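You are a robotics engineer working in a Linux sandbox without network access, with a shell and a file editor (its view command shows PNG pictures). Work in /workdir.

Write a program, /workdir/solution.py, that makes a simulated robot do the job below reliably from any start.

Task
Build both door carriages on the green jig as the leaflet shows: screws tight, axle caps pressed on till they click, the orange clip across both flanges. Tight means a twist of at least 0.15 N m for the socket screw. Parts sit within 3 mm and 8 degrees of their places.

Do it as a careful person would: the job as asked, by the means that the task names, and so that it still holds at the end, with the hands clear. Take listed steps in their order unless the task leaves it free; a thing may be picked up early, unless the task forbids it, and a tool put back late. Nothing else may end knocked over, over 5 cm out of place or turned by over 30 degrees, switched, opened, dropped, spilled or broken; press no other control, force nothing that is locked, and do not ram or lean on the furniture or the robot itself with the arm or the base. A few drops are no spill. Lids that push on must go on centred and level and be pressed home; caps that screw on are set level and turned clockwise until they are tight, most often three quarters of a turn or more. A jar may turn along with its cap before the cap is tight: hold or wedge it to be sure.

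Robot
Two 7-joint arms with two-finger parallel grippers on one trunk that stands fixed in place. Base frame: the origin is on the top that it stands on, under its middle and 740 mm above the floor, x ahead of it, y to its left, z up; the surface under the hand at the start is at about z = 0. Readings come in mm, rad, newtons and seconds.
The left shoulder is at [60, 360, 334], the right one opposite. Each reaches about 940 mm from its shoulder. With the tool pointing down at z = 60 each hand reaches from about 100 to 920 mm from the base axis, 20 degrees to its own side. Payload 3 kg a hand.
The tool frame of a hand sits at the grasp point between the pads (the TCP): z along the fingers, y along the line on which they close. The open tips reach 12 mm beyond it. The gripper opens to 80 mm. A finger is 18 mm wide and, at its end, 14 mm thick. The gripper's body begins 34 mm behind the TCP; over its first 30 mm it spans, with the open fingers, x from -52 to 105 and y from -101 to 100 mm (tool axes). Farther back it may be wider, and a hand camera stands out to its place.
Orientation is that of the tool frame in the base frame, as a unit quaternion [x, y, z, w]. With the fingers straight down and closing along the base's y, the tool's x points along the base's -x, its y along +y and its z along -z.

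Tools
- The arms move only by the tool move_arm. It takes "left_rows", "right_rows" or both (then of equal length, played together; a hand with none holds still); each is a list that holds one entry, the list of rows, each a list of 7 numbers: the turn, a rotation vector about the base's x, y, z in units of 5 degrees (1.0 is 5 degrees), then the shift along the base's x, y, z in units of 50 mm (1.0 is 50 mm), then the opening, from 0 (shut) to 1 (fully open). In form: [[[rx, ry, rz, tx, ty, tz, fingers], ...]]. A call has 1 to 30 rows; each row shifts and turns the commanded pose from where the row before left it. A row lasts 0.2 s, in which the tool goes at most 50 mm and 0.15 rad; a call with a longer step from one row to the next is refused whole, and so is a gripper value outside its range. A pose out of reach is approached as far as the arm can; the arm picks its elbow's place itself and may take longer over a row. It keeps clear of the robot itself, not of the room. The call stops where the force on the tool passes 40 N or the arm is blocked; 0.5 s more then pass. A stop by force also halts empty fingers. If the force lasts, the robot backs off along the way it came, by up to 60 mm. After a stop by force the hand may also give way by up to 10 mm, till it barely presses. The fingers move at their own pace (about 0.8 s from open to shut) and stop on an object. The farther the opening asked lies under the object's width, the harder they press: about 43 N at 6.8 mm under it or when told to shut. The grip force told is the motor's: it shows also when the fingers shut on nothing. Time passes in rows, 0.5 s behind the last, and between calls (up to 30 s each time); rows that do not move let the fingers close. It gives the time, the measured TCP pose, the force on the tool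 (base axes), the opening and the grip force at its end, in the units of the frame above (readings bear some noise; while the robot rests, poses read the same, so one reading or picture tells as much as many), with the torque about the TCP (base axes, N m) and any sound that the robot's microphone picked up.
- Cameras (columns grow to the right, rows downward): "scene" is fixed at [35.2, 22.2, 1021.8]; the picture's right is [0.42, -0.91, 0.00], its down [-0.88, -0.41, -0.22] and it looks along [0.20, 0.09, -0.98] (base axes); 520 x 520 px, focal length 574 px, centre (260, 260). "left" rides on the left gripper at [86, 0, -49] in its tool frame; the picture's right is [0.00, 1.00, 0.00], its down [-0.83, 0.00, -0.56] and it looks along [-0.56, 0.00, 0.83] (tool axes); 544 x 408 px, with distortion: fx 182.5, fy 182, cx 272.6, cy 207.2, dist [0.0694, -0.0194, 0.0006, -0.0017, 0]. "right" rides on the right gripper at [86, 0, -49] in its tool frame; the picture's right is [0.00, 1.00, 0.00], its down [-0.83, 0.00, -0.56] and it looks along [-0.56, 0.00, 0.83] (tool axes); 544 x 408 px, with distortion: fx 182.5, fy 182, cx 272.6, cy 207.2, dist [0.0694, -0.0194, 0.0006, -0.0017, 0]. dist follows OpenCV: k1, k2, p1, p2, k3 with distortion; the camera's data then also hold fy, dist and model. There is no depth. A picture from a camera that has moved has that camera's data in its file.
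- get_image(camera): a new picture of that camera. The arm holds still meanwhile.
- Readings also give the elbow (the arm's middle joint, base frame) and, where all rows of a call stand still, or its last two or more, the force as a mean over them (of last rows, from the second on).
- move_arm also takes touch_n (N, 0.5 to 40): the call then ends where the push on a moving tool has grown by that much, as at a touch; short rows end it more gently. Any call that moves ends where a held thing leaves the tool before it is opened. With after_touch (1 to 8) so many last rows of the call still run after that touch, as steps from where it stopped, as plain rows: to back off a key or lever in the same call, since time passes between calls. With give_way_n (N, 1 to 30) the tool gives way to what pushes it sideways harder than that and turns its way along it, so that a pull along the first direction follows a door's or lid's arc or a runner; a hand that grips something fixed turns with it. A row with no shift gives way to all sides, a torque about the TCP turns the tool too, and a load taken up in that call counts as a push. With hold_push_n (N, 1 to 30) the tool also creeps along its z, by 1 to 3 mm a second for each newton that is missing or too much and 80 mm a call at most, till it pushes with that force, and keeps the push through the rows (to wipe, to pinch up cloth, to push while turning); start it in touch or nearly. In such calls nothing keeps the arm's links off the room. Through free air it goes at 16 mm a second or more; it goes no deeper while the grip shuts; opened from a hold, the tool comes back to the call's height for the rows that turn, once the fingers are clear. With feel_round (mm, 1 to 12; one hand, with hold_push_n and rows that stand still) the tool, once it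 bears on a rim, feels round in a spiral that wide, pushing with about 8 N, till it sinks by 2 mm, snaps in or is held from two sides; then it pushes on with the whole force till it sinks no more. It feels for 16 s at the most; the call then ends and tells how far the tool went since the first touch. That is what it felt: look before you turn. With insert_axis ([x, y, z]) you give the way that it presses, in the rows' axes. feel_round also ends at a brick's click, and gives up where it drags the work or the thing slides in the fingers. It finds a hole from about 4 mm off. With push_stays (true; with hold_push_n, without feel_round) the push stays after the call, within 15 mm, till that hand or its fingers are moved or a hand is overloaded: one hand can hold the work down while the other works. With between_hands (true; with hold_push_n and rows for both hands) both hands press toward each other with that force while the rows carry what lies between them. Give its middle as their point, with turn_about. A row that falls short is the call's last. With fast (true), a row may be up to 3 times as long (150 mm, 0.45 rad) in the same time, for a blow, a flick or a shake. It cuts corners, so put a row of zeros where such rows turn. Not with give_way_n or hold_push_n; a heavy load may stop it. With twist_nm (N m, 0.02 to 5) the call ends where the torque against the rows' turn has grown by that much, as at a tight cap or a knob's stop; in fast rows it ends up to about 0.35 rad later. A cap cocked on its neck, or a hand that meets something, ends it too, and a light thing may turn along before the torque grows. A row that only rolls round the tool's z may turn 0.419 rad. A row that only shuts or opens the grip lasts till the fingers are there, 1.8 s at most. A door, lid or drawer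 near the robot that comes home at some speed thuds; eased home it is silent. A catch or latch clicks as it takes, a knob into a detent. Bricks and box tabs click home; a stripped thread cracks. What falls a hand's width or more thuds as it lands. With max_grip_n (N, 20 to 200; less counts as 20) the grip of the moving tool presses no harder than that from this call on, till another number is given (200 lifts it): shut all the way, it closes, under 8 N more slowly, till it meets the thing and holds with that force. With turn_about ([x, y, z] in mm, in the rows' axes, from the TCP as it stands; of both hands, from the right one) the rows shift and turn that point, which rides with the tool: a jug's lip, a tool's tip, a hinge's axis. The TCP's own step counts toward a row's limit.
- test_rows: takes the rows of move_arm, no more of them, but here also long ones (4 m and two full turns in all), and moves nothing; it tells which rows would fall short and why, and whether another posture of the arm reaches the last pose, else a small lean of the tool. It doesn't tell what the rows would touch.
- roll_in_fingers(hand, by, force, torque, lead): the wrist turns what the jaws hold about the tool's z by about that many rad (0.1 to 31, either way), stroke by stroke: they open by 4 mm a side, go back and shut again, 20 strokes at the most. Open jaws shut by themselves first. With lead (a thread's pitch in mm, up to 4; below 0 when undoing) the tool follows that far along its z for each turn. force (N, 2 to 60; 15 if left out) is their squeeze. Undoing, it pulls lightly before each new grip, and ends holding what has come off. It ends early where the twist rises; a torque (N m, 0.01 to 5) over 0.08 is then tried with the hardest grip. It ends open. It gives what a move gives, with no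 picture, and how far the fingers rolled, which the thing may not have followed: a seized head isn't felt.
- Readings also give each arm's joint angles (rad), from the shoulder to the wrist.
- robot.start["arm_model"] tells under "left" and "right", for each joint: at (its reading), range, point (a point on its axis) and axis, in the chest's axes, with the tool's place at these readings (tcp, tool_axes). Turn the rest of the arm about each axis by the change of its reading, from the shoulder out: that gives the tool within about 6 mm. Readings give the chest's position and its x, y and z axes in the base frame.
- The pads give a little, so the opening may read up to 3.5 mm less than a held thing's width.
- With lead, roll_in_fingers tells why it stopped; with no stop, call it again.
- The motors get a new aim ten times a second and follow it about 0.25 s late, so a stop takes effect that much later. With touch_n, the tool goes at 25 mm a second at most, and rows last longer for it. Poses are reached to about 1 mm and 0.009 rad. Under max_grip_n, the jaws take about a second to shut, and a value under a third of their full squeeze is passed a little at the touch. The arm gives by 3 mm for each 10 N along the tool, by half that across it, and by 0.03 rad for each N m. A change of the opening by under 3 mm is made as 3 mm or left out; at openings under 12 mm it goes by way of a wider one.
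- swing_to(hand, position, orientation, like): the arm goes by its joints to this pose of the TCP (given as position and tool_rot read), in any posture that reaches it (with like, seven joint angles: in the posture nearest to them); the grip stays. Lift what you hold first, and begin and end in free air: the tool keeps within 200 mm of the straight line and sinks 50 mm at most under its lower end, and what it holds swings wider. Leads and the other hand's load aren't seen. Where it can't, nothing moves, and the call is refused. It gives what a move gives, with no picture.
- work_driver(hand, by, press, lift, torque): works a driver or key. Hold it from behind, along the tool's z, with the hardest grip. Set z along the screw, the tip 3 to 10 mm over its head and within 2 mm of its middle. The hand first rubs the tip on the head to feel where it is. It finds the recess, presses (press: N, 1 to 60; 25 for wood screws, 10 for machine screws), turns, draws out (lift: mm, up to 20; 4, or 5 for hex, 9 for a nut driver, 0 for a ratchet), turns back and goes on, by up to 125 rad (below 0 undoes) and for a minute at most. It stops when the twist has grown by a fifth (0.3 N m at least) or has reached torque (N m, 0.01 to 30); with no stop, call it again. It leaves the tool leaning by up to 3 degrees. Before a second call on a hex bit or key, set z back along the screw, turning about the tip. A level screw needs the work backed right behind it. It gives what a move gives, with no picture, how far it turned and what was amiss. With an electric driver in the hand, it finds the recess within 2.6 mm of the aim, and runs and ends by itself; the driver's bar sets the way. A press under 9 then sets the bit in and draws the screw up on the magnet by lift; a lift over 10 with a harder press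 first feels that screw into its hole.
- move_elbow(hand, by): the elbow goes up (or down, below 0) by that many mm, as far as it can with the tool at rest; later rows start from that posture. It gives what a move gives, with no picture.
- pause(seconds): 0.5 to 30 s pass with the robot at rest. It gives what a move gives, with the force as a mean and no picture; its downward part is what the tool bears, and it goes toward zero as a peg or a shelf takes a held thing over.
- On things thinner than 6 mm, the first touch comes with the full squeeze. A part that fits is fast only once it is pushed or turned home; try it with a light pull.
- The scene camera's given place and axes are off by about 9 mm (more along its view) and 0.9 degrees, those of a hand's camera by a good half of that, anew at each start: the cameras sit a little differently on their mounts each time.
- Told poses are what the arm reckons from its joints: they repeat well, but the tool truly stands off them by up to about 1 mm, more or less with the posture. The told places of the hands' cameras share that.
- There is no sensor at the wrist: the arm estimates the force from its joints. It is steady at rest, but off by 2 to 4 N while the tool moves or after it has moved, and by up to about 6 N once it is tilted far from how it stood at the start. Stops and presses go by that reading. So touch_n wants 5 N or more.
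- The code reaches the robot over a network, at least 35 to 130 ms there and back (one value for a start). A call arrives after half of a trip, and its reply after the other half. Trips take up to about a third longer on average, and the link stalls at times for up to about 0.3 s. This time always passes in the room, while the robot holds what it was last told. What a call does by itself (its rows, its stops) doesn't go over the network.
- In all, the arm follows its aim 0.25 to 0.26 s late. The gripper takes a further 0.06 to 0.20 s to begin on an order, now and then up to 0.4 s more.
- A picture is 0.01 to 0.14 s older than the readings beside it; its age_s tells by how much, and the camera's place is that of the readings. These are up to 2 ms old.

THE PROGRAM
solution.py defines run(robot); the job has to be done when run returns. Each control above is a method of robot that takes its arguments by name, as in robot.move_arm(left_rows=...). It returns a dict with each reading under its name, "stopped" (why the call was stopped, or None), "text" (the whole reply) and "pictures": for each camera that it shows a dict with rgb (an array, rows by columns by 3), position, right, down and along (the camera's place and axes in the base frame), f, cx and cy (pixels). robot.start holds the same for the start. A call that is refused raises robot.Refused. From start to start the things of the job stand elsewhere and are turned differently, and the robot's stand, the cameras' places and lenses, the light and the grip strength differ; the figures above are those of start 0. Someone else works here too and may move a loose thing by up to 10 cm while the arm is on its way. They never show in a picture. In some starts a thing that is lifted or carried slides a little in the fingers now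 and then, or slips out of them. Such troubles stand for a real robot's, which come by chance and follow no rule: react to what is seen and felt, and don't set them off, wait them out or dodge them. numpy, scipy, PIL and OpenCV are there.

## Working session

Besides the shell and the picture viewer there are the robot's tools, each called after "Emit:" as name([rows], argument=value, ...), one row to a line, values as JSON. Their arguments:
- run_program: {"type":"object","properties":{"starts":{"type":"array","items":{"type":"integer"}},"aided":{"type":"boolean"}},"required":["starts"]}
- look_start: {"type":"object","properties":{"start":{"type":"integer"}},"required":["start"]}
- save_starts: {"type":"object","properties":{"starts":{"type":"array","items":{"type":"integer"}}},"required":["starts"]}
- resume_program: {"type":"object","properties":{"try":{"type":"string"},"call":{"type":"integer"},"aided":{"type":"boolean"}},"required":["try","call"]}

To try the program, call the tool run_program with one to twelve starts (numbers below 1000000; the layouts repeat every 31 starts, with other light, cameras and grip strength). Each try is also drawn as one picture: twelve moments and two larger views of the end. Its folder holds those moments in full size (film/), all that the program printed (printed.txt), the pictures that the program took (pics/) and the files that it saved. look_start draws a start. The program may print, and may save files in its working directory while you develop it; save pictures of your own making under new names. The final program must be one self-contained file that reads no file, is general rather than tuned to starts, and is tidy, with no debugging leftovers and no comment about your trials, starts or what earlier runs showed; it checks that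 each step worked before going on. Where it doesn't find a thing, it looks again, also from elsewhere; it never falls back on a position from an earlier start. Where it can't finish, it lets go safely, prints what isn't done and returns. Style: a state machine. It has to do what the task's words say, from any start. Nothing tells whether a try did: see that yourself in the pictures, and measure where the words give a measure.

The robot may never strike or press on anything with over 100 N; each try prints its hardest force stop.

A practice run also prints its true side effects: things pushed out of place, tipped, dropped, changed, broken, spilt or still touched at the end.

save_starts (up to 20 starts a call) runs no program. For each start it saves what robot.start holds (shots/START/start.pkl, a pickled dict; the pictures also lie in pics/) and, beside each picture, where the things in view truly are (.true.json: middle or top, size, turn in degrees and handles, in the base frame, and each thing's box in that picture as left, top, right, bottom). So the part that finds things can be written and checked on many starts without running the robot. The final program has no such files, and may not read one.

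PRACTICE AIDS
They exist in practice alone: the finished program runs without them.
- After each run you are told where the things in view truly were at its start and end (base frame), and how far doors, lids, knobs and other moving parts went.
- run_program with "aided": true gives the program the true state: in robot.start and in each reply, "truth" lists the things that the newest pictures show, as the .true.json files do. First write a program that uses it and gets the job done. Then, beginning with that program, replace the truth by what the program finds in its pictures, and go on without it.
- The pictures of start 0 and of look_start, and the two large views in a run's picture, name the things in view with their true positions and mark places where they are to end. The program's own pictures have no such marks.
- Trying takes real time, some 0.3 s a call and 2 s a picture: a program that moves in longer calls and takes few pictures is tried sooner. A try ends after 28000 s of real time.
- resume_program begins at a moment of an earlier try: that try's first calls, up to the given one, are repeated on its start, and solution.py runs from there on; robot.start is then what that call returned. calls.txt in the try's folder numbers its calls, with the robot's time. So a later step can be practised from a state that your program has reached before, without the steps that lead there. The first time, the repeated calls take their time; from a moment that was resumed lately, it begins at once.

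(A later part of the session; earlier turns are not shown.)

```bash
cd /workdir; ls; wc -l src/*.py; cat dev/build.sh; cat src/70_plan.py
```

```text
dev
pics
runs
shots
solution.py
src
start0
tmp
    97 src/10_head.py
   129 src/20_shapes.py
    36 src/25_things.py
   208 src/30_camera.py
   317 src/40_sight.py
   110 src/50_chain.py
   248 src/55_room.py
   331 src/60_arm.py
   439 src/70_plan.py
   512 src/90_job.py
  2427 total
#!/bin/bash
cd /workdir; cat src/*.py > solution.py; [ "$1" = final ] || cat dev/spy.py >> solution.py; python -c "import ast;ast.parse(open('solution.py').read())" && wc -l solution.py

# -------------------------------------------------------------------------------------------- planning

@dataclass(eq=False)
class Place:
    """Where one part belongs: at its anchors, which are points on the places that carry it."""
    name: str
    kind: Kind
    anchors: list
    entry: float = 0.0                          # how far above its seat the part first meets what carries it
    drop: float = 0.0                           # how far above its seat it is let go
    part: Thing = None
    turned: float = 0.0                         # degrees by which its screw has been turned
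    done: bool = False

    @property
    def seat(self):
        poses = [carrier.pose for carrier, _ in self.anchors]
        points = np.array([carry(pose, point) for pose, (_, point) in zip(poses, self.anchors)])
        along = points[-1] - points[0] if len(points) > 1 else poses[0][:3, 0]
        return frame(*points.mean(0), np.degrees(np.arctan2(along[1], along[0])))

    @property
    def pose(self):
        return self.part.pose if self.part else self.seat

    @property
    def hover(self):
        """How far above its seat the part is clear of everything on the jig."""
        return 58 - self.seat[2, 3]


def lay_out(jig):
    """All places, in the leaflet's order."""
    base = Place('jig', JIG, [], part=jig)
    brackets = [Place(f'{side} bracket', BRACKET, [(base, (x, 1, 18))], 10) for side, x in (('left', -75), ('right', 75))]
    blocks = [Place(f'block on the {on.name}', BLOCK, [(on, (0, 7, 4))], 6) for on in brackets]
    screws = [Place(f'screw in the {on.name}', SCREW, [(on, (0, -6.5, 4))], 14, 2.2) for on in brackets]
    axles = [(f'{side} axle of the {on.name}', on, x) for on in brackets for side, x in (('left', -37), ('right', 37))]
    wheels = [Place(f'wheel on the {name}', WHEEL, [(on, (x, 15.5, 6))], 19.5, 3.5) for name, on, x in axles]
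    caps = [Place(f'cap on the {name}', CAP, [(on, (x, 15.5, 19))], 7) for name, on, x in axles]
    clip = Place('clip', CLIP, [(brackets[0], (43, -31.5, 15)), (brackets[1], (-43, -31.5, 15))], 11)
    return brackets + blocks + screws + wheels + caps + [clip]


@dataclass
class Site:
    """A spot for the fingers on a part that lies in its usual way, in the frame of the top under it."""
    pose: np.ndarray                            # the fingers close along its y
    width: float
    cost: float = 0.0
    fits: bool = True                           # whether the part can go to its place in this grip


SITES = {
    BRACKET: [Site(frame(x, -31.5, 12.5 + 2 * (x != 0)), 4, abs(x) / 8, abs(x) < 30) for x in (0, -26, 26, -46, 46)],
    BLOCK: [Site(frame(0, y, 8, 90), 22, abs(y) / 3) for y in (0, -14, 14)]
    + [Site(frame(z=8), 51, 2, False), Site(frame(0, -6, 7, roll=90), 14, 2, False)],
    SCREW: [Site(frame(21.6, 0, 6.2), 13), Site(frame(13, 0, 6.2, 90), 27, 3, False)],
    WHEEL: [Site(frame(0, 0, 6.5, yaw), 34) for yaw in range(0, 180, 15)] + [Site(frame(z=6, roll=90), 12, 2, False)],
    CAP: [Site(frame(0, 0, 6.5, yaw), 16) for yaw in range(0, 180, 15)] + [Site(frame(z=6, roll=90), 12, 2, False)],
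    CLIP: [Site(frame(x, 0, 8), 14, abs(x) / 6, abs(x) < 20) for x in (0, -15, 15, -34, 34)]
    + [Site(frame(x, 0, 9, roll=90), 18, 2, False) for x in (0, -34, 34)],
}
LANDINGS = {        # ways to let a stray part go: its axis, that axis's angle from upright, leeway, turns still needed
    BRACKET: [(2, 0, 30, 0), (2, 90, 20, 1)],
    BLOCK: [(2, 0, 25, 0), (0, 0, 20, 1), (0, 180, 20, 1)],
    SCREW: [(2, 79, 35, 0)],
    WHEEL: [(2, 0, 45, 0), (2, 180, 45, 0)],
    CAP: [(2, 0, 33, 0), (2, 90, 22, 1)],
    CLIP: [(2, 0, 15, 0), (0, 0, 3, 1), (0, 180, 3, 1)],
}


@dataclass
class Manner:
    """A family of grips that is tried at each site."""
    tilts: tuple
    skews: tuple = (0,)                         # degrees by which the closing fingers may turn the part
    lifts: tuple = (0, 2.5)                     # how far above the site the fingers may stay
    shorts: tuple = (0,)                        # how far short of the site they may stay
    spares: tuple = (15, 7)                     # how much wider than the part they open
    swivels: tuple = (0.0,)                     # how far the elbow is swung aside
    rise: float = 55.0                          # how far back from the grip the way in begins
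    slack: float = 0.0                          # how much nearer than usual the hand may come to its own arm
    least: float = 0.0                          # the room that has to be left beyond the usual margins


FITTING = Manner((0, 11, -11), lifts=(0,))
FITTING_SCREW = Manner((45, 41, 49), lifts=(0,))
PLAIN = Manner((0, 11, -11, 22, -22, 34, 45, 53, -45), skews=(0, 22, -22))
CRAMPED = Manner((0, -20, 20, 34, 45, 50, 53, 56), (0, 18, -18, 36, -36), (0,), (0, 2.5, 5), (8,), (0, 0.5, -0.5),
                 rise=35, slack=13, least=-1.2)
PINCH = np.array([4.0, 8.0])                    # how far the TCP stays behind a site along the fingers, and above it
SHOVE = 55.0                                    # how far a part is pushed to get it into the open
STAGE_COST = 12.0                               # of laying a part down and taking it again
TURN_COST = 30.0                                # of each further turn that a stray part needs
STROKE = 72.0                                   # degrees that the fingers can turn a screw between flange and block


def loosened(width):
    """The opening at which the fingers just let go of a part."""
    return max(width + 6.5, 13.0)


def lowest(tilt):
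    """How low over a top the TCP of a tilted tool can be."""
    lean = np.radians(tilt)
    return max(1.2 + TIP * np.cos(lean) + 9 * abs(np.sin(lean)), 15.2 + 1.25 * (tilt - 53))


def backed_off(poses, by):
    """Tool poses drawn back, half along the fingers and half upward."""
    return shifted(poses, by * unit(UP - poses[..., :3, 2]))


@dataclass
class Grip:
    """One way for one arm to take a part, or else to shove it."""
    arm: Arm
    thing: Thing
    manner: Manner
    local: np.ndarray                           # the tool in the frame of the top under the part
    held: np.ndarray                            # the part in the tool frame, once the fingers have closed
    width: float
    opening: float
    cost: float
    shove: np.ndarray = None                    # the shift by which the shut fingers push the part
    posture: np.ndarray = None                  # at the hover

    @property
    def pose(self):
        return self.thing.ground @ self.local

    @property
    def hover(self):
        return backed_off(self.pose, self.manner.rise)

    @property
    def load(self):
        return Thing(self.thing.kind, self.held)


def cheapest(grips):
    return min(filter(None, grips), key=lambda grip: grip.cost, default=None)


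def ways_to_hold(thing, manner):
    """For each grip in that manner the tool pose, the part's pose in it, its width, the room to add, and a cost."""
    kind, fitting = thing.kind, manner in (FITTING, FITTING_SCREW)
    flips, ideal = ((0,), 45) if manner is FITTING_SCREW else ((0, 180), 0)
    lifts = PLAIN.lifts if thing.pose[2, 3] > 8 else manner.lifts
    for site in SITES[kind]:
        spot = thing.lie @ inverse(kind.rest) @ site.pose
        point, yaw, slope = spot[:3, 3], np.degrees(np.arctan2(-spot[0, 1], spot[1, 1])), np.degrees(np.arcsin(spot[2, 1].clip(-1, 1)))
        if abs(slope) > 27 or fitting and not site.fits:
            continue
        turnable = site.fits if kind is SCREW else kind.period or abs(thing.lie[2, 2]) < 0.8
        for skew in manner.skews if turnable else (0,):
            turned = frame(*point, yaw + skew) @ inverse(frame(*point, yaw, roll=slope)) @ thing.lie
            for flip, tilt, lift, short in itertools.product(flips, manner.tilts, lifts, manner.shorts):
                if short > 3 and abs(tilt) > 25 and kind is not WHEEL:
                    continue
                back = PINCH[0] * np.sin(np.radians(tilt)) + np.copysign(short, tilt)
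                height = max(point[2] + PINCH[1], lowest(tilt)) + lift
                local = frame(*point[:2], height, yaw + flip + skew) @ tool_frame(back, 0, 0, 0, tilt)
                cost = site.cost + abs(tilt - ideal) / 5 + (abs(skew) + abs(slope)) / 3 + 1.5 * (lift + short)
                yield local, inverse(local) @ turned, site.width, abs(skew) / 2, cost


TILTS = np.array([tool_frame(0, 0, 0, 0, tilt) for tilt in range(-60, 57, 2)])


def landing(load):
    """How best to lay a stray part down: a cost, the turns still needed then, and its pose over the table."""
    poses = TILTS @ load.pose
    low = carry(poses, load.kind.skin)[..., 2].min(1)
    hand = np.minimum(carry(TILTS, FINGER)[..., 2].min(1), (carry(TILTS, PALM[:, :3])[..., 2] - PALM[:, 3] - 3).min(1))
    fall = np.maximum(low - hand + 0.7, 0)
    options = [(3 * TURN_COST + 20 * np.abs(TILTS[:, 2, 0]), 3)]
    for axis, angle, leeway, turns in LANDINGS[load.kind]:
        off = np.abs(np.degrees(np.arccos(poses[:, 2, axis].clip(-1, 1))) - angle) / leeway
        options.append((np.where(off < 1, turns * TURN_COST + 18 * off ** 2, np.inf), turns))
    costs, turns = min(((costs + fall + np.maximum(fall - 5, 0) ** 2, turns) for costs, turns in options),
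                       key=lambda option: option[0].min())
    best = np.argmin(costs)
    return costs[best], turns, shifted(poses[best], (fall - low)[best] * UP)


class Planner:
    """Chooses grips, poses over the jig, free spots and viewpoints that the arms can reach without touching."""

    def __init__(self, room):
        self.room = room
        self.spoilt = []                        # tool poses from which a try came to nothing

    @contextmanager
    def trying(self, pose):
        """If what is done from this tool pose ends in trouble, others are preferred from then on."""
        try:
            yield
        except Trouble as trouble:
            if not isinstance(trouble, Dropped):
                self.spoilt.append(pose)
            raise

    def effort(self, arm, postures, poses):
        """A cost for going to each posture: for the way, for a long reach, and for having failed there."""
        start = arm.joints if arm is self.room.working else arm.parking
        cost = 0.5 * norm((postures - start) * [1, 1, 1, 1, 1, 1, 0.5]) + 1.5 * (arm is not self.room.working)
        cost += np.maximum(norm((poses[:, :3, 3] - arm.chain.shoulder)[:, :2]) - 650, 0) / 60
        for pose in self.spoilt:
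            cost += 12 * ((norm(poses[:, :3, 3] - pose[:3, 3]) < 25) & (norm(turn_between(poses, pose)) < 0.3))
        return cost

    def free(self, arm, poses, opening, load=None, skip=(), seeds=None, swivel=0.0, slack=0.0):
        """Postures for the tool poses, and the room around each; far below 0 where one is out of reach."""
        postures, fine = arm.chain.solve(poses, seeds, swivel)
        room = np.full(len(poses), -FAR)
        if fine.any():
            room[fine] = self.room.clearance(arm, postures[fine], opening, load, skip, slack)
        return postures, room

    def neighbours(self, thing, within, skip=()):
        return [other for other in self.room.obstacles if other is not thing and other not in skip
                and other.distance(thing.skin).min() < within]

    def grips(self, thing, manner, skip=()):
        """The grips on a part that touch nothing else, the best first."""
        ways, found = list(ways_to_hold(thing, manner)), []
        for arm, spare, swivel in itertools.product(self.room.arms, manner.spares, manner.swivels):
            grips = [Grip(arm, thing, manner, local, held, width, max(width + spare + more, 13),
                          cost + 2.5 * (spare < 10) + 4 * abs(swivel)) for local, held, width, more, cost in ways]
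            for size in {(grip.width, grip.opening) for grip in grips}:
                found += self.sift([grip for grip in grips if (grip.width, grip.opening) == size], skip, swivel)
        if thing.astray is not None:
            for grip in found:
                grip.cost += landing(grip.load)[0]
        elif len(manner.skews) > 1:
            for other in self.neighbours(thing, 0.4 * thing.kind.radius, skip):
                least = min(other.distance(thing.skin).min(), 1) - 0.5
                found = [grip for grip in found if other.distance(carry(grip.pose @ grip.held, thing.kind.skin)).min() > least]
        return sorted(found, key=lambda grip: grip.cost)

    def sift(self, grips, skip=(), swivel=0.0):
        """Those of some grips, all of one arm and one size, that have room."""
        arm, thing, opening, manner = grips[0].arm, grips[0].thing, grips[0].opening, grips[0].manner
        slack = manner.slack
        poses = thing.ground @ np.array([grip.local for grip in grips])
        low, room = self.free(arm, poses, opening, None, skip, None, swivel, slack)
        good = np.flatnonzero(room >= manner.least)
        if not len(good):
            return []
        hovers = backed_off(poses[good], manner.rise)
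        high, above = self.free(arm, hovers, opening, None, skip, low[good], swivel, slack)
        on_the_way = self.room.clearance(arm, 0.7 * low[good] + 0.3 * high, opening, None, skip, slack)
        others = [self.room.clearance(arm, low[good], width, None, [thing, *skip], slack) for width in (grips[0].width, opening)]
        costs = self.effort(arm, high, hovers) + 0.6 * np.maximum(7 - np.min(others, 0), 0)
        for index, posture, cost in zip(good, high, costs):
            grips[index].posture, grips[index].cost = posture, grips[index].cost + cost
        return [grips[index] for index in good[np.min([above - 2, on_the_way, *others], 0) >= manner.least]]

    def shoves(self, thing):
        """Ways to push a part into the open with the shut fingers."""
        others, ground, ways, found = self.neighbours(thing, 150), thing.ground, [], []
        for angle in range(0, 360, 15):
            way = frame(yaw=angle)[:3, 0]
            rooms = [min((other.distance(thing.skin + way * step).min() for other in others), default=FAR)
                     for step in np.linspace(0, SHOVE, 7)]
            if min(rooms) < min(rooms[0] - 1, 3) or rooms[-1] < min(rooms[0] + 8, FAR):
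                continue
            for yaw, tilt, aside in itertools.product(range(0, 360, 90), CRAMPED.tilts, (0, 4, -4)):
                pose = tool_frame(0, 0, ground[2, 3] + lowest(tilt), angle + yaw, tilt)
                tips = carry(pose, np.vstack([FINGER, FINGER * [1, -1, 1]]))
                tips, edge = (tips[tips[:, 2] < top] for top in (thing.skin[:, 2].max() + 3, ground[2, 3] + 5))
                pose[:2, 3] = (thing.middle - edge.mean(0) + aside * np.cross(UP, way))[:2]
                behind = (thing.skin @ way).min() - ((tips + pose[:3, 3] * [1, 1, 0]) @ way).max() - 3
                cost = 22 + abs(tilt) / 5 + abs(aside) - min(rooms[-1], 50) / 4
                ways.append((inverse(ground) @ shifted(pose, behind * way), cost, (SHOVE + 3) * way))
        for arm in self.room.arms if ways else []:
            for grip in self.sift([Grip(arm, thing, CRAMPED, local, LEVEL, 0, 0, cost, shove) for local, cost, shove in ways]):
                poses = np.array([shifted(grip.pose, grip.shove * share) for share in (0.25, 0.5, 0.75, 1)])
                poses = np.array([*poses, backed_off(poses[-1], 20)])
                room = self.free(arm, poses, 0, None, [thing], [grip.posture] * len(poses), slack=CRAMPED.slack)[1]
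                if room.min() >= CRAMPED.least:
                    found.append(grip)
        return found

    def last_resort(self, thing):
        """The best cramped grip or shove that the robot can reach, or None."""
        grips = sorted(self.grips(thing, CRAMPED) + self.shoves(thing), key=lambda grip: grip.cost)
        fallback = None
        for grip in grips[:150]:
            reach = grip.arm.reach(grip.hover, grip.pose)
            if reach == 2 or fallback and grip.cost > fallback.cost + 4:
                return grip if reach == 2 else fallback
            fallback = fallback or (grip if reach else None)
        return fallback

    def seating(self, arm, load, width, place, least=0.0):
        """The best pose for the tool with the part on its seat: cost, turn of the part, and posture above it."""
        turns = np.arange(0, 360, load.kind.period or 15)
        if not load.kind.period:
            turns = turns - heading(inverse(load.pose) @ frame(yaw=90)) + 90
        poses = np.array([place.seat @ frame(yaw=turn) @ inverse(load.pose) for turn in turns])
        low, room = self.free(arm, shifted(poses, (place.drop + 3.5 * (load.kind is SCREW)) * UP), loosened(width))
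        hovers = shifted(poses, place.hover * UP)
        high, above = self.free(arm, hovers, width, load, seeds=low)
        across = np.abs(poses[:, :3, 1] @ place.seat[:3, 1])
        askew = {WHEEL: 1 - across, CAP: 1 - across, SCREW: across}.get(load.kind, 0)
        costs = 0.4 * self.effort(arm, high, hovers) + 3 * askew + 0.2 * np.maximum(10 - above, 0) - 3 * np.minimum(room, 0)
        costs[np.minimum(room, above) < least] = np.inf
        best = np.argmin(costs)
        return costs[best], turns[best], high[best]

    def direct(self, thing, place):
        """The best grip in which the part can go straight to its place, or None."""
        if thing.astray is not None:
            return None
        best, seatings = None, {}
        for grip in self.grips(thing, FITTING_SCREW if thing.kind is SCREW else FITTING):
            if best and grip.cost > best.cost:
                break
            load = grip.load
            key = grip.arm, np.round(load.pose[:3, 0 if load.kind.period else 2:], 1).tobytes()
            if key not in seatings:
                seatings[key] = self.seating(grip.arm, load, grip.width, place)[0]
            grip.cost += seatings[key]
            if grip.cost < (best.cost if best else np.inf):
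                best = grip
        return best

    def fetch(self, parts, place):
        """The best grip on one of the parts, and whether that part can go straight to the place in it."""
        best = cheapest(self.direct(part, place) for part in parts)
        if best and best.cost < STAGE_COST:
            return best, True
        plain = cheapest(grip for part in parts for grip in self.grips(part, PLAIN))
        if best and (not plain or best.cost < plain.cost + STAGE_COST):
            return best, True
        return plain or cheapest(map(self.clear_way, parts)) or cheapest(map(self.last_resort, parts)), False

    def will_be_stranded(self, thing, places):
        """Whether the parts that go on before it would leave no room to take this one."""
        room, now = self.room, (self.room.fitted, self.room.loose)
        before = places[:max(k for k, place in enumerate(places) if place.kind is thing.kind)]
        room.fitted = [Thing(place.kind, place.pose) for place in before]
        room.loose = [other for other in room.loose if other is thing or all(other.kind is not place.kind for place in before)]
        stranded = not self.grips(thing, FITTING) and not self.grips(thing, PLAIN)
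        room.fitted, room.loose = now
        return stranded

    def wrench(self, screw):
        """Arm, tool pose and posture above it, for turning the screw with the finger tips."""
        options = []
        for arm, flip in itertools.product(self.room.arms, (90, -90)):
            pose = tool_frame(*screw[:2, 3], screw[2, 3] + 30.5, heading(screw) + flip)
            poses = np.array([pose @ frame(z=-up, yaw=turn) for up in (35, 0) for turn in (0, -STROKE / 2, STROKE / 2)])
            postures, fine = arm.chain.solve(poses)
            postures, fine = arm.chain.solve(poses, postures[[0] * len(poses)])
            if fine.all():
                tight = np.maximum(6 - self.room.clearance(arm, postures[:3], 19), 0).max()
                options.append((self.effort(arm, postures[:1], poses[:1])[0] + tight, arm, pose, postures[0]))
        if not options:
            raise Trouble('the screw is out of reach')
        return min(options, key=lambda option: option[0])[1:]

    def thumb(self, top):
        """Arm, tool pose and posture above it, for pressing on a level top with the tips of the shut fingers."""
        poses = np.array([tool_frame(*top[:2, 3], top[2, 3] + TIP, heading(top) + yaw) for yaw in range(0, 360, 45)])
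        options = []
        for arm in self.room.arms:
            postures, room = self.free(arm, shifted(poses, 35 * UP), 13)
            room = np.minimum(room, self.free(arm, shifted(poses, 2 * UP), 0, seeds=postures)[1])
            costs = self.effort(arm, postures, poses)
            options += [(costs[index], arm, poses[index], postures[index]) for index in np.flatnonzero(room >= 0)]
        if not options:
            raise Trouble('the cap is out of reach')
        return min(options, key=lambda option: option[0])[1:]

    def clear_way(self, thing):
        """A grip on a loose part without which the fingers could get at the thing, or None."""
        return next((grip for other in self.neighbours(thing, 45) if other in self.room.loose
                     and self.grips(thing, PLAIN, [other]) for grip in self.grips(other, PLAIN)), None)

    def open_spots(self, arm, kind):
        """Some spots of bare table, the handiest first."""
        here, jig = arm.pose[:3, 3], self.room.jig.middle
        spots = np.array([(x, y, 6) for x in range(130, 540, 20) for y in jig[1] + np.arange(-340, 341, 20)])
        spots = spots[np.abs(spots[:, 1]) < 430]
        room = np.min([thing.distance(spots) for thing in self.room.obstacles], 0) - kind.radius
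        costs = norm(spots - here) / 200 + norm(spots - jig) / 150 + np.maximum(55 - room, 0) / 10
        costs[room < 12] = np.inf
        while np.isfinite(costs.min()):
            spot = spots[np.argmin(costs)]
            costs[norm(spots - spot) < 50] = np.inf
            yield spot

    def lay_down(self, grip, place):
        """Tool pose, posture above it, and the part as it will lie, for laying it where it is well taken again."""
        arm, kind, load, fallback = grip.arm, grip.thing.kind, grip.arm.load, None
        _, turns, lie = (0, 0, kind.rest) if grip.thing.astray is None else landing(load)
        lie = shifted(lie, -carry(lie, kind.middle) * [1, 1, 0])
        lie = shifted(lie, max(0.5 - carry(lie @ inverse(load.pose), FINGER)[:, 2].min(), 0) * UP)
        for spot in itertools.islice(self.open_spots(arm, kind), 14):
            poses = np.array([frame(*spot[:2], 0, yaw) @ lie @ inverse(load.pose) for yaw in range(0, 360, 30)])
            low, below = self.free(arm, shifted(poses, 3 * UP), loosened(grip.width) + 6, load)
            high, above = self.free(arm, backed_off(poses, 25), grip.width, load, seeds=low)
            efforts = self.effort(arm, high, poses) + 0.4 * np.maximum(8 - below, 0)
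            for index in [index for index in np.argsort(efforts) if min(below[index], above[index]) >= 0.5][:4]:
                lying = settled(Thing(kind, poses[index] @ load.pose), right=not turns)
                fallback = fallback or (poses[index], high[index], lying)
                again = self.grips(lying, PLAIN)[:1] if turns else filter(None, [self.direct(lying, place)])
                if any(grip.cost < max(9, turns * TURN_COST) for grip in again):
                    return poses[index], high[index], lying
        if fallback is None:
            raise Trouble(f'no free spot for the {kind.name}')
        return fallback

    def vantage(self, point, distance, unlike):
        """Arm, tool pose and posture for a clear look at a point, from other sides than the views unlike; or None."""
        turns = np.array([tool_frame(0, 0, 0, yaw, tilt) for yaw in range(0, 360, 30) for tilt in (15, 0, 32, -15)])
        sights = turns[:, :3, :3] @ unit(np.array([-0.45, 0, 0.89]))
        solid = self.room.fixtures + self.room.body + [arm.foot for arm in self.room.arms]
        best = np.inf, None
        for farther, arm in itertools.product((0, 50, 110), self.room.arms):
            if best[0] < farther / 8:
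                break
            eyes = point - (distance + farther) * sights
            poses = shifted(turns, eyes - turns[:, :3, :3] @ EYE)
            postures, room = self.free(arm, poses, arm.opening, arm.load)
            costs = self.effort(arm, postures, poses) + 0.3 * np.maximum(15 - room, 0) + 4 * sights[:, 2] + 4
            for index in np.flatnonzero(room > 3):
                hidden = any(thing.hides(point[None] + 5 * UP, eyes[index])[0] for thing in solid)
                alike = sum(max(0.7 - norm(unit(view.eye - point) + sights[index]), 0) for view in unlike)
                cost = costs[index] + farther / 8 + 12 * hidden + 30 * alike
                if cost < best[0]:
                    best = cost, (arm, poses[index], postures[index])
        return best[1]
```

```bash
cd /workdir; cat src/90_job.py
```

```text
# --------------------------------------------------------------------------------------- state machine

TOUR = [                        # x, y, z, yaw and tilt of the right tool for the survey; the left one mirrors them
    (270, -560, 190, -45, 25), (380, -590, 200, -20, 0), (420, -380, 200, 0, 0), (330, -290, 190, 15, 25),
    (400, -200, 140, -50, 5), (400, -80, 200, 0, 0), (360, -60, 135, 170, 0), (330, -110, 130, 85, 0),
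    (160, -100, 190, 65, 25), (290, 50, 180, 110, 20)]
SETTLED = np.array([1.5, 1.5, 0.01, 1e-4, 1e-4, 0.015])    # play of a thing whose place is known well
GRIPPED = np.array([1.0, 0.3, 0.01, 1e-4, 1e-4, 0.01])     # play of a part on the table between shut fingers
STEADY = np.array([0.2, 0.2, 0.2, 0.002, 0.002, 0.003])    # play of a carried part
SLID = np.array([0.2, 0.2, 5.0, 0.002, 0.002, 0.003])      # the same if it has slid down in the fingers
TWIST = 0.2                     # N m that a tight screw has to stand
THREAD = 4.0                    # how far a screw sinks until it is tight
RUN_DOWN = 1.2 * 360 * THREAD / 1.25            # degrees of strokes that use up the thread, allowing for slip
MOST_SETBACKS = 14              # for one place


class State(Enum):
    SURVEY = auto()             # calibrate the cameras and find everything
    CHOOSE = auto()             # decide which part to take next, and how
    SEARCH = auto()             # look for a part that is missing
    INSPECT = auto()            # find out how a part lies that has turned up
    SHOVE = auto()              # push a part out of a corner
    APPROACH = auto()           # go above the part and look at it closely
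    PICK = auto()               # take it
    STAGE = auto()              # lay it down where it can be taken in a better grip
    CARRY = auto()              # bring it above its place
    FIT = auto()                # lower it by touch and let go
    PRESS = auto()              # push a cap home that was let go before it clicked
    CHECK = auto()              # see that it sits in its place
    TIGHTEN = auto()            # turn a screw till it is tight
    REVIEW = auto()             # look over the finished work
    RECOVER = auto()            # get clear after trouble
    FINISH = auto()             # take the hands away and report
    END = auto()


def is_near(thing, seated):
    """Whether a located part is where a seated one would be, for all that its turn about its own axis may not show."""
    turn = gap(thing.pose, seated.pose)[1] if thing.kind.period else np.degrees(np.arccos(min(thing.pose[2, 2], 1)))
    return norm(thing.middle - seated.middle) < 3 and min(turn, abs(turn - thing.kind.period)) < 8


class Job:
    """Each state has a method of its name, which gives the next state or raises Trouble."""

    def __init__(self, robot):
        self.link, self.room = Link(robot), Room()
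        self.arms = [Arm(self.link, self.room, side) for side in ('right', 'left')]
        self.planner = Planner(self.room)
        self.places, self.place = [], None
        self.grip, self.direct, self.turn = None, False, 0.0
        self.views = {arm: [] for arm in self.arms}
        self.vetted = set()                     # loose parts that are known to stay within reach
        self.setbacks, self.trouble = Counter(), None
        self.sweeps = 0
        self.clicks = 0                         # heard before the present part was taken

    def step(self, state):
        try:
            return getattr(self, state.name.lower())()
        except (Trouble, ArithmeticError, LookupError, ValueError, cv2.error) as trouble:
            self.trouble = trouble
            if self.grip and type(trouble) is not Blocked:
                self.grip.thing.checked = False
            self.setbacks[self.place] += 1
            return State.FINISH if self.setbacks[self.place] > MOST_SETBACKS else State.RECOVER

    def use(self, arm):
        for self.arm in sorted(self.arms, key=lambda other: other is arm):
            if self.arm is not arm:
                self.arm.park()
        self.room.working = arm

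    def survey(self):
        for self.arm in self.arms:
            x, _, z = self.arm.pose[:3, 3]
            if x > 435:
                self.arm.line(shifted(self.arm.pose, [430 - x, 0, max(310 - z, 0)]), 40)
        stray = 25 * self.setbacks[None]
        for arm in self.arms:
            self.use(arm)
            self.views[arm] = []
            for x, y, z, yaw, tilt in TOUR:
                try:
                    arm.travel(tool_frame(x, y * arm.sign, z + stray / 2, yaw * arm.sign + stray, tilt), opening=80)
                except Blocked:
                    continue
                self.views[arm].append(arm.look())
            if len(self.views[arm]) < 5:
                raise Trouble(f'the {arm.side} camera could not be shown around')
            arm.camera.calibrate(self.views[arm])
        views = [view for arm in self.arms for view in self.views.pop(arm)]
        if not self.room.learn_fixtures(views) and (self.room.jig is None or not self.setbacks[None]):
            raise Trouble('the jig, the leaflet or the key was not found')
        while views:
            self.room.observe(views.pop(0))
        for thing in self.room.loose:
            thing.checked = True
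        self.places = lay_out(self.room.jig)
        return State.CHOOSE

    def missing(self):
        """Kinds of which fewer parts are known than are still needed."""
        needed = Counter(place.kind for place in self.places if not place.part)
        return needed - Counter(thing.kind for thing in self.room.loose)

    def choose(self):
        self.place, self.grip = next((place for place in self.places if not place.done), None), None
        if self.place is None:
            return State.REVIEW
        if self.place.part:
            return State.TIGHTEN
        if not all(thing.checked for thing in self.room.loose):
            return State.INSPECT
        parts = [thing for thing in self.room.loose if thing.kind is self.place.kind]
        if not self.missing():
            self.room.traces, self.sweeps = [], 0
        elif self.room.traces or not parts or not self.sweeps:
            return State.SEARCH
        for thing in [thing for thing in self.room.loose if thing not in self.vetted]:
            on_jig = thing.middle[2] > 15 and self.room.jig.distance(thing.skin).min() < 25
            if on_jig or thing.astray is not None or self.planner.will_be_stranded(thing, self.places):
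                self.grip, self.direct = self.planner.fetch([thing], self.place_for(thing.kind))
                self.direct &= thing.kind is self.place.kind
                if self.grip:
                    break
            self.vetted.add(thing)
        else:
            self.grip, self.direct = self.planner.fetch(parts, self.place)
        if self.grip is None:
            for thing in parts:
                thing.checked = False
            raise Trouble(f'no way to take a {self.place.kind.name}')
        return State.APPROACH if self.grip.shove is None else State.SHOVE

    def place_for(self, kind):
        places = [place for place in self.places if place.kind is kind]
        return next((place for place in places if not place.part), places[-1])

    def search(self):
        room = self.room
        if not room.traces:
            self.sweeps += 1
            if self.sweeps > 3:
                self.trouble = Trouble(f'no {self.place.kind.name} was found')
                return State.FINISH
            shift, room.mirages = (0, 45, -45)[self.sweeps - 1], []
            room.traces = [np.array([x + shift, y, 0.0]) for y in range(-660, 661, 165) for x in (90, 280, 470)]
        spot = min(room.traces, key=lambda trace: norm(trace - self.arm.pose[:3, 3]))
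        room.traces = [trace for trace in room.traces if norm(trace - spot) > 30]
        if view := self.look_at(spot, 240):
            room.observe(view)
            for kind in self.missing():
                room.find_clue(view, kind)
        return State.CHOOSE

    def look_at(self, point, distance, unlike=()):
        """A picture of a point by the arm that gets there best; None if neither does."""
        for _ in range(3):
            vantage = self.planner.vantage(point, distance, unlike)
            if vantage is None:
                break
            arm, pose, posture = vantage
            self.use(arm)
            try:
                with self.planner.trying(pose):
                    arm.travel(pose, posture, opening=80)
                return arm.look()
            except Bumped:
                raise
            except Blocked:
                continue
        return None

    def inspect(self):
        room, views = self.room, []
        clue = next(thing for thing in room.loose if not thing.checked)
        while len(views) < 3 and (view := self.look_at(clue.middle, 130 + 0.6 * clue.kind.radius, views)):
            views.append(view)
        room.loose.remove(clue)
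        part = self.identify(clue, views)
        for place in self.places:
            seat = Thing(place.kind, place.seat)
            if place.kind is clue.kind is self.place.kind and not place.part and norm(clue.middle - seat.middle) < 30:
                sightings = [found for view in views if (found := self.seated(seat, view))]
                if len(sightings) > 1 or part and is_near(part, seat):
                    self.place = place
                    return State.PRESS if self.unclicked else self.accept(sightings[0] if sightings else part)
        if part:
            room.loose.append(part)
        else:
            room.mirages.append(clue)
            room.traces.append(clue.middle * [1, 1, 0])
        return State.CHOOSE

    def identify(self, clue, views):
        """The part that the views show at a clue, or None."""
        room, kind = self.room, clue.kind
        if len(views) > 1:
            seen = locate(kind, [room.sight(view, kind) for view in views], clue.middle, room.things)
            if seen.sound and not room.is_taken(seen.thing):
                return settled(seen.thing)
        sightings = [room.refit(clue, view, ON_TOP, rough=(6, 3)) for view in views]
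        borne_out = [seen for seen in sightings if seen.sound and seen.support > 0.45]
        if np.isfinite(clue.doubt) and 2 * len(borne_out) >= len(views) and not room.is_taken(clue):
            clue.checked = True
            return clue
        return None

    def hover(self, opening):
        """Goes to where the way in to the part begins, if the robot can go on from there."""
        arm, grip = self.arm, self.grip
        if arm.reach(grip.hover, grip.pose):
            arm.travel(grip.hover, grip.posture, opening)
            if arm.reach(backed_off(grip.pose, 24), grip.pose) == 2:
                return
        raise Blocked(f'the {arm.side} arm cannot get at the {grip.thing.kind.name}')

    def shove(self):
        grip, start = self.grip, self.grip.pose
        self.use(grip.arm)
        with self.planner.trying(grip.hover):
            self.hover(0)
            self.arm.feel(start, 9)
            if gap(self.arm.pose, start)[0] > 2.5:
                raise Trouble(f'the fingers met something beside the {grip.thing.kind.name}')
            self.arm.feel(shifted(start, grip.shove), 9)
        self.setbacks[self.place] += 1
        grip.thing.pose = shifted(grip.thing.pose, 0.8 * (self.arm.pose - start)[:3, 3])
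        grip.thing.checked = False
        self.arm.line(shifted(self.arm.pose, -4 * unit(grip.shove)))
        self.arm.withdraw(40)
        return State.CHOOSE

    def approach(self):
        grip, thing, planned = self.grip, self.grip.thing, self.grip.pose
        self.use(grip.arm)
        with self.planner.trying(grip.hover):
            self.hover(grip.opening)
            view = self.arm.look()
            shown = thing in self.room.observe(view)
            if thing not in self.room.loose:
                return State.CHOOSE
            seen = self.room.refit(thing, view, ON_TOP, rough=(6, 3) if thing.astray is None else ())
            if not (shown or seen.outline > 0.45 and seen.support > 0.3 or thing.astray is not None and seen.support > 0.15):
                raise Trouble(f'the {thing.kind.name} is not where it was')
        thing.pose = seen.thing.pose
        distance, angle = gap(planned, grip.pose)
        if distance > 3 or angle > 6:
            self.setbacks[self.place] += 0.5
            self.vetted.discard(thing)
            return State.CHOOSE
        return State.PICK

    def pick(self):
        arm, grip, goal, kind = self.arm, self.grip, self.grip.pose, self.grip.thing.kind
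        with self.planner.trying(grip.hover):
            arm.settle(backed_off(goal, 24))
            arm.feel(goal, 9)
            if gap(arm.pose, goal)[0] > 2.5:
                raise Trouble(f'the fingers met something on their way to the {kind.name}')
            arm.grip(0)
            if not max(grip.width - 4, 1.5) < arm.opening < grip.width + (1.5 if self.direct else 5):
                raise Trouble(f'the fingers did not close on the {kind.name}')
        across = arm.pose[:3, 1]
        lying = shifted(goal @ grip.held, across * (across @ (arm.pose - goal)[:3, 3]))
        self.room.loose.remove(grip.thing)
        level = np.c_[np.cross(across, UP), across, UP]
        seen = self.room.refit(Thing(kind, lying), arm.look(), GRIPPED, axes=level)
        if seen.support < 0.12 and seen.fill < 0.3:
            self.room.traces.append(grip.thing.middle)
            self.planner.spoilt.append(grip.hover)
            raise Trouble(f'what the fingers closed on is no {kind.name}')
        arm.load = Thing(kind, inverse(arm.pose) @ (seen.thing.pose if seen.support > 0.3 else lying))
        self.clicks = self.link.clicks
        arm.withdraw(22)
        return State.CARRY if self.direct else State.STAGE

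    def measure_load(self, view):
        """Updates how the part sits in the fingers."""
        held = Thing(self.arm.load.kind, view.tool @ self.arm.load.pose)
        steady, slid = self.room.refit(held, view, STEADY), self.room.refit(held, view, SLID, rough=(10, 6, 3))
        if slid.support > max(steady.support + 0.08, 0.25) and gap(slid.thing.pose, held.pose)[0] > 1.3:
            self.arm.load.pose = inverse(view.tool) @ slid.thing.pose

    def stage(self):
        arm, grip = self.arm, self.grip
        self.setbacks[self.place] += 0.5
        self.measure_load(arm.look())
        pose, posture, lying = self.planner.lay_down(grip, self.place_for(arm.load.kind))
        with self.planner.trying(pose):
            arm.travel(backed_off(pose, 25), posture)
        arm.line(backed_off(pose, 12))
        arm.feel(pose, 6, step=2)
        lying.doubt, lying.checked = 3, grip.thing.checked and grip.thing.astray is None
        self.room.loose.append(lying)
        arm.grip(loosened(grip.width) + 6)
        arm.withdraw(40)
        return State.CHOOSE

    def over_seat(self, height):
        """The tool pose that holds the part so far above its seat."""
        return shifted(self.place.seat @ frame(yaw=self.turn) @ inverse(self.arm.load.pose), height * UP)

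    def above_seat(self):
        """How far the part still is above its seat."""
        return (self.arm.pose - self.over_seat(0))[2, 3]

    def line_up(self):
        """Measures the part and what is to carry it in one picture, and sets the one right over the other."""
        view = self.arm.look()
        self.measure_load(view)
        for carrier in {carrier for carrier, _ in self.place.anchors}:
            seen = self.room.refit(carrier.part, view, SETTLED)
            if seen.support > 0.3:
                carrier.part.pose = seen.thing.pose
        self.arm.settle(self.over_seat(self.place.entry + 4), 12)

    def carry(self):
        arm = self.arm
        cost, self.turn, posture = self.planner.seating(arm, arm.load, self.grip.width, self.place, -2)
        if not np.isfinite(cost):
            return State.STAGE
        with self.planner.trying(self.over_seat(self.place.hover)):
            arm.travel(self.over_seat(self.place.hover), posture)
        self.line_up()
        return State.FIT

    def fit(self):
        arm, place = self.arm, self.place
        try:
            self.line_up()
            if place.kind is CAP:
                self.snap_on()
            else:
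                self.set_down()
            arm.grip(loosened(self.grip.width))
        except Dropped:
            arm.grip(loosened(self.grip.width))
        arm.withdraw(40, 10)
        return State.CHECK

    def lower(self, height, force, step):
        self.arm.feel(shifted(self.arm.pose, (height - self.above_seat()) * UP), force, step)

    @property
    def unclicked(self):
        """Whether the part at hand is a cap that has yet to click."""
        return self.place.kind is CAP and self.link.clicks == self.clicks

    def set_down(self):
        place = self.place
        for _ in range(2):
            self.lower(place.drop - 1, 7, 2)
            if self.above_seat() < place.drop + 3:
                break
            self.arm.feel_round(4, 8)
        if self.above_seat() > place.drop + 3:
            raise Trouble(f'the {place.name} did not go down')
        if place.kind is CLIP:
            self.lower(-4, 12, 1)

    def snap_on(self):
        self.lower(0, 7, 2)
        if self.unclicked:
            self.arm.feel_round(4, 25)
        if self.unclicked and self.above_seat() < 3:
            self.lower(-7, 28, 1)
        if self.unclicked:
            raise Trouble(f'the {self.place.name} did not click')

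    def press(self):
        arm, pose, posture = self.planner.thumb(self.place.seat @ frame(z=11.7))
        self.use(arm)
        arm.travel(shifted(pose, 35 * UP), posture, opening=13)
        arm.grip(0)
        arm.settle(shifted(pose, 12 * UP))
        arm.feel(shifted(pose, -8 * UP), 30, 1.5)
        arm.withdraw(40)
        arm.grip(40)
        if self.unclicked:
            self.room.traces.append(self.place.seat[:3, 3])
            raise Trouble(f'the {self.place.name} did not click')
        return State.CHECK

    def seated(self, thing, view):
        """The thing as the view shows it if it sits at that pose, else None."""
        seen = self.room.refit(thing, view, SETTLED)
        there = seen.support > 0.26 and seen.fill > 0.12 and gap(seen.thing.pose, thing.pose)[0] < 3.3
        return seen.thing if there else None

    def confirm(self, thing):
        """Like seated, by a look from where the hand is and, if need be, by one from another side."""
        view = self.arm.look()
        found = self.seated(thing, view)
        if not found and (view := self.look_at(thing.middle, 130, [view])):
            found = self.seated(thing, view)
        return found

    def check(self):
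        place = self.place
        if self.unclicked and self.confirm(Thing(CAP, shifted(place.seat, 2 * UP))):
            return State.PRESS
        part = None if self.unclicked else self.confirm(Thing(place.kind, place.seat))
        if not part:
            self.room.traces.append(place.seat[:3, 3])
            raise Trouble(f'the {place.name} does not sit in its place')
        return self.accept(part)

    def accept(self, part):
        self.place.part, self.place.done = part, part.kind is not SCREW
        self.room.fitted.append(part)
        return State.CHOOSE

    def tighten(self):
        place = self.place
        arm, pose, posture = self.planner.wrench(place.seat)
        self.use(arm)
        with self.planner.trying(shifted(pose, 35 * UP)):
            arm.travel(shifted(pose, 35 * UP), posture, opening=19)
            if not place.turned:
                seen = self.room.refit(place.part, arm.look(), SETTLED)
                place.part.pose = seen.thing.pose if seen.support > 0.3 else place.seat
            pose[:2, 3] = place.part.pose[:2, 3]
            self.wind(pose @ frame(yaw=-STROKE / 2))
            arm.line(shifted(arm.pose, 35 * UP), rests=1)
            if not self.has_sunk(place.part):
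                raise Trouble(f'the {place.name} jams')
        place.part.pose, place.done = shifted(place.part.pose, -THREAD * UP), True
        return State.CHOOSE

    def wind(self, start):
        """Runs the screw down with all the twist that the fingers have, and then proves it tight three times."""
        arm, place, proofs = self.arm, self.place, 0
        arm.settle(shifted(start, 14 * UP))
        arm.feel(start, 9)
        for _ in range(40):
            if gap(arm.pose, start)[0] > 2.5:
                raise Trouble('the fingers did not get down around the screw')
            arm.grip(0)
            if not 9 < arm.opening < 14:
                raise Trouble('the fingers did not close on the screw')
            proving = place.turned > RUN_DOWN
            proofs += arm.roll(STROKE, twist_nm=TWIST if proving else 1.0) and proving
            arm.grip(19)
            if proofs == 3:
                return
            turned = np.degrees(turn_between(start, arm.pose) @ start[:3, 2])
            place.turned += turned
            arm.roll(-turned)
            if gap(arm.pose, start)[0] > 1:
                arm.line(start)
        raise Trouble(f'the {place.name} did not get tight')

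    def has_sunk(self, screw):
        """Whether a look shows the screw drawn down by its thread rather than standing on it."""
        view = self.arm.look()
        standing, sunk = (self.room.refit(Thing(SCREW, shifted(screw.pose, -depth * UP)), view, STEADY)
                          for depth in (0, THREAD))
        return sunk.support > standing.support

    def review(self):
        doubtful, views = self.places, {carriage: [] for carriage in self.places[:2]}
        for carriage in self.places[:2] * 2:
            if doubtful and (view := self.look_at(carriage.part.middle, 150, views[carriage])):
                views[carriage].append(view)
                doubtful = [place for place in doubtful if not self.seated(place.part, view)]
        if not doubtful:
            return State.FINISH
        for place in doubtful:
            place.done = False
        self.trouble = Trouble('not seen in place at the end')
        if any(place.kind not in (CAP, CLIP) for place in doubtful):
            return State.FINISH
        for place in doubtful:
            self.room.fitted.remove(place.part)
            self.room.traces.append(place.part.middle)
            place.part = None
        raise self.trouble

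    def recover(self):
        arm = self.arm
        over_seat = self.direct and self.grip and norm((arm.pose - self.place.seat)[:2, 3]) < 45
        if not arm.load and arm.order == 0:
            arm.grip(max(arm.opening + 7, 20))
        if arm.pose[2, 3] < 90:
            with suppress(Blocked):
                arm.withdraw(50)
        if not self.places:
            return State.SURVEY
        if isinstance(self.trouble, Dropped) and over_seat:
            return State.CHECK
        return State.STAGE if arm.load else State.CHOOSE

    def finish(self):
        undone = [place.name for place in self.places if not place.done] if self.places else ['everything']
        print(f'Not done: {", ".join(undone)} ({self.trouble}).' if undone else 'Both carriages are built.')
        with suppress(Trouble):
            if self.recover() is State.STAGE:
                self.stage()
        for arm in sorted(self.arms, key=lambda arm: arm is not self.arm):
            with suppress(Trouble):
                arm.park()
        return State.END


def run(robot):
    job, state = Job(robot), State.SURVEY
    while state is not State.END:
        state = job.step(state)
```

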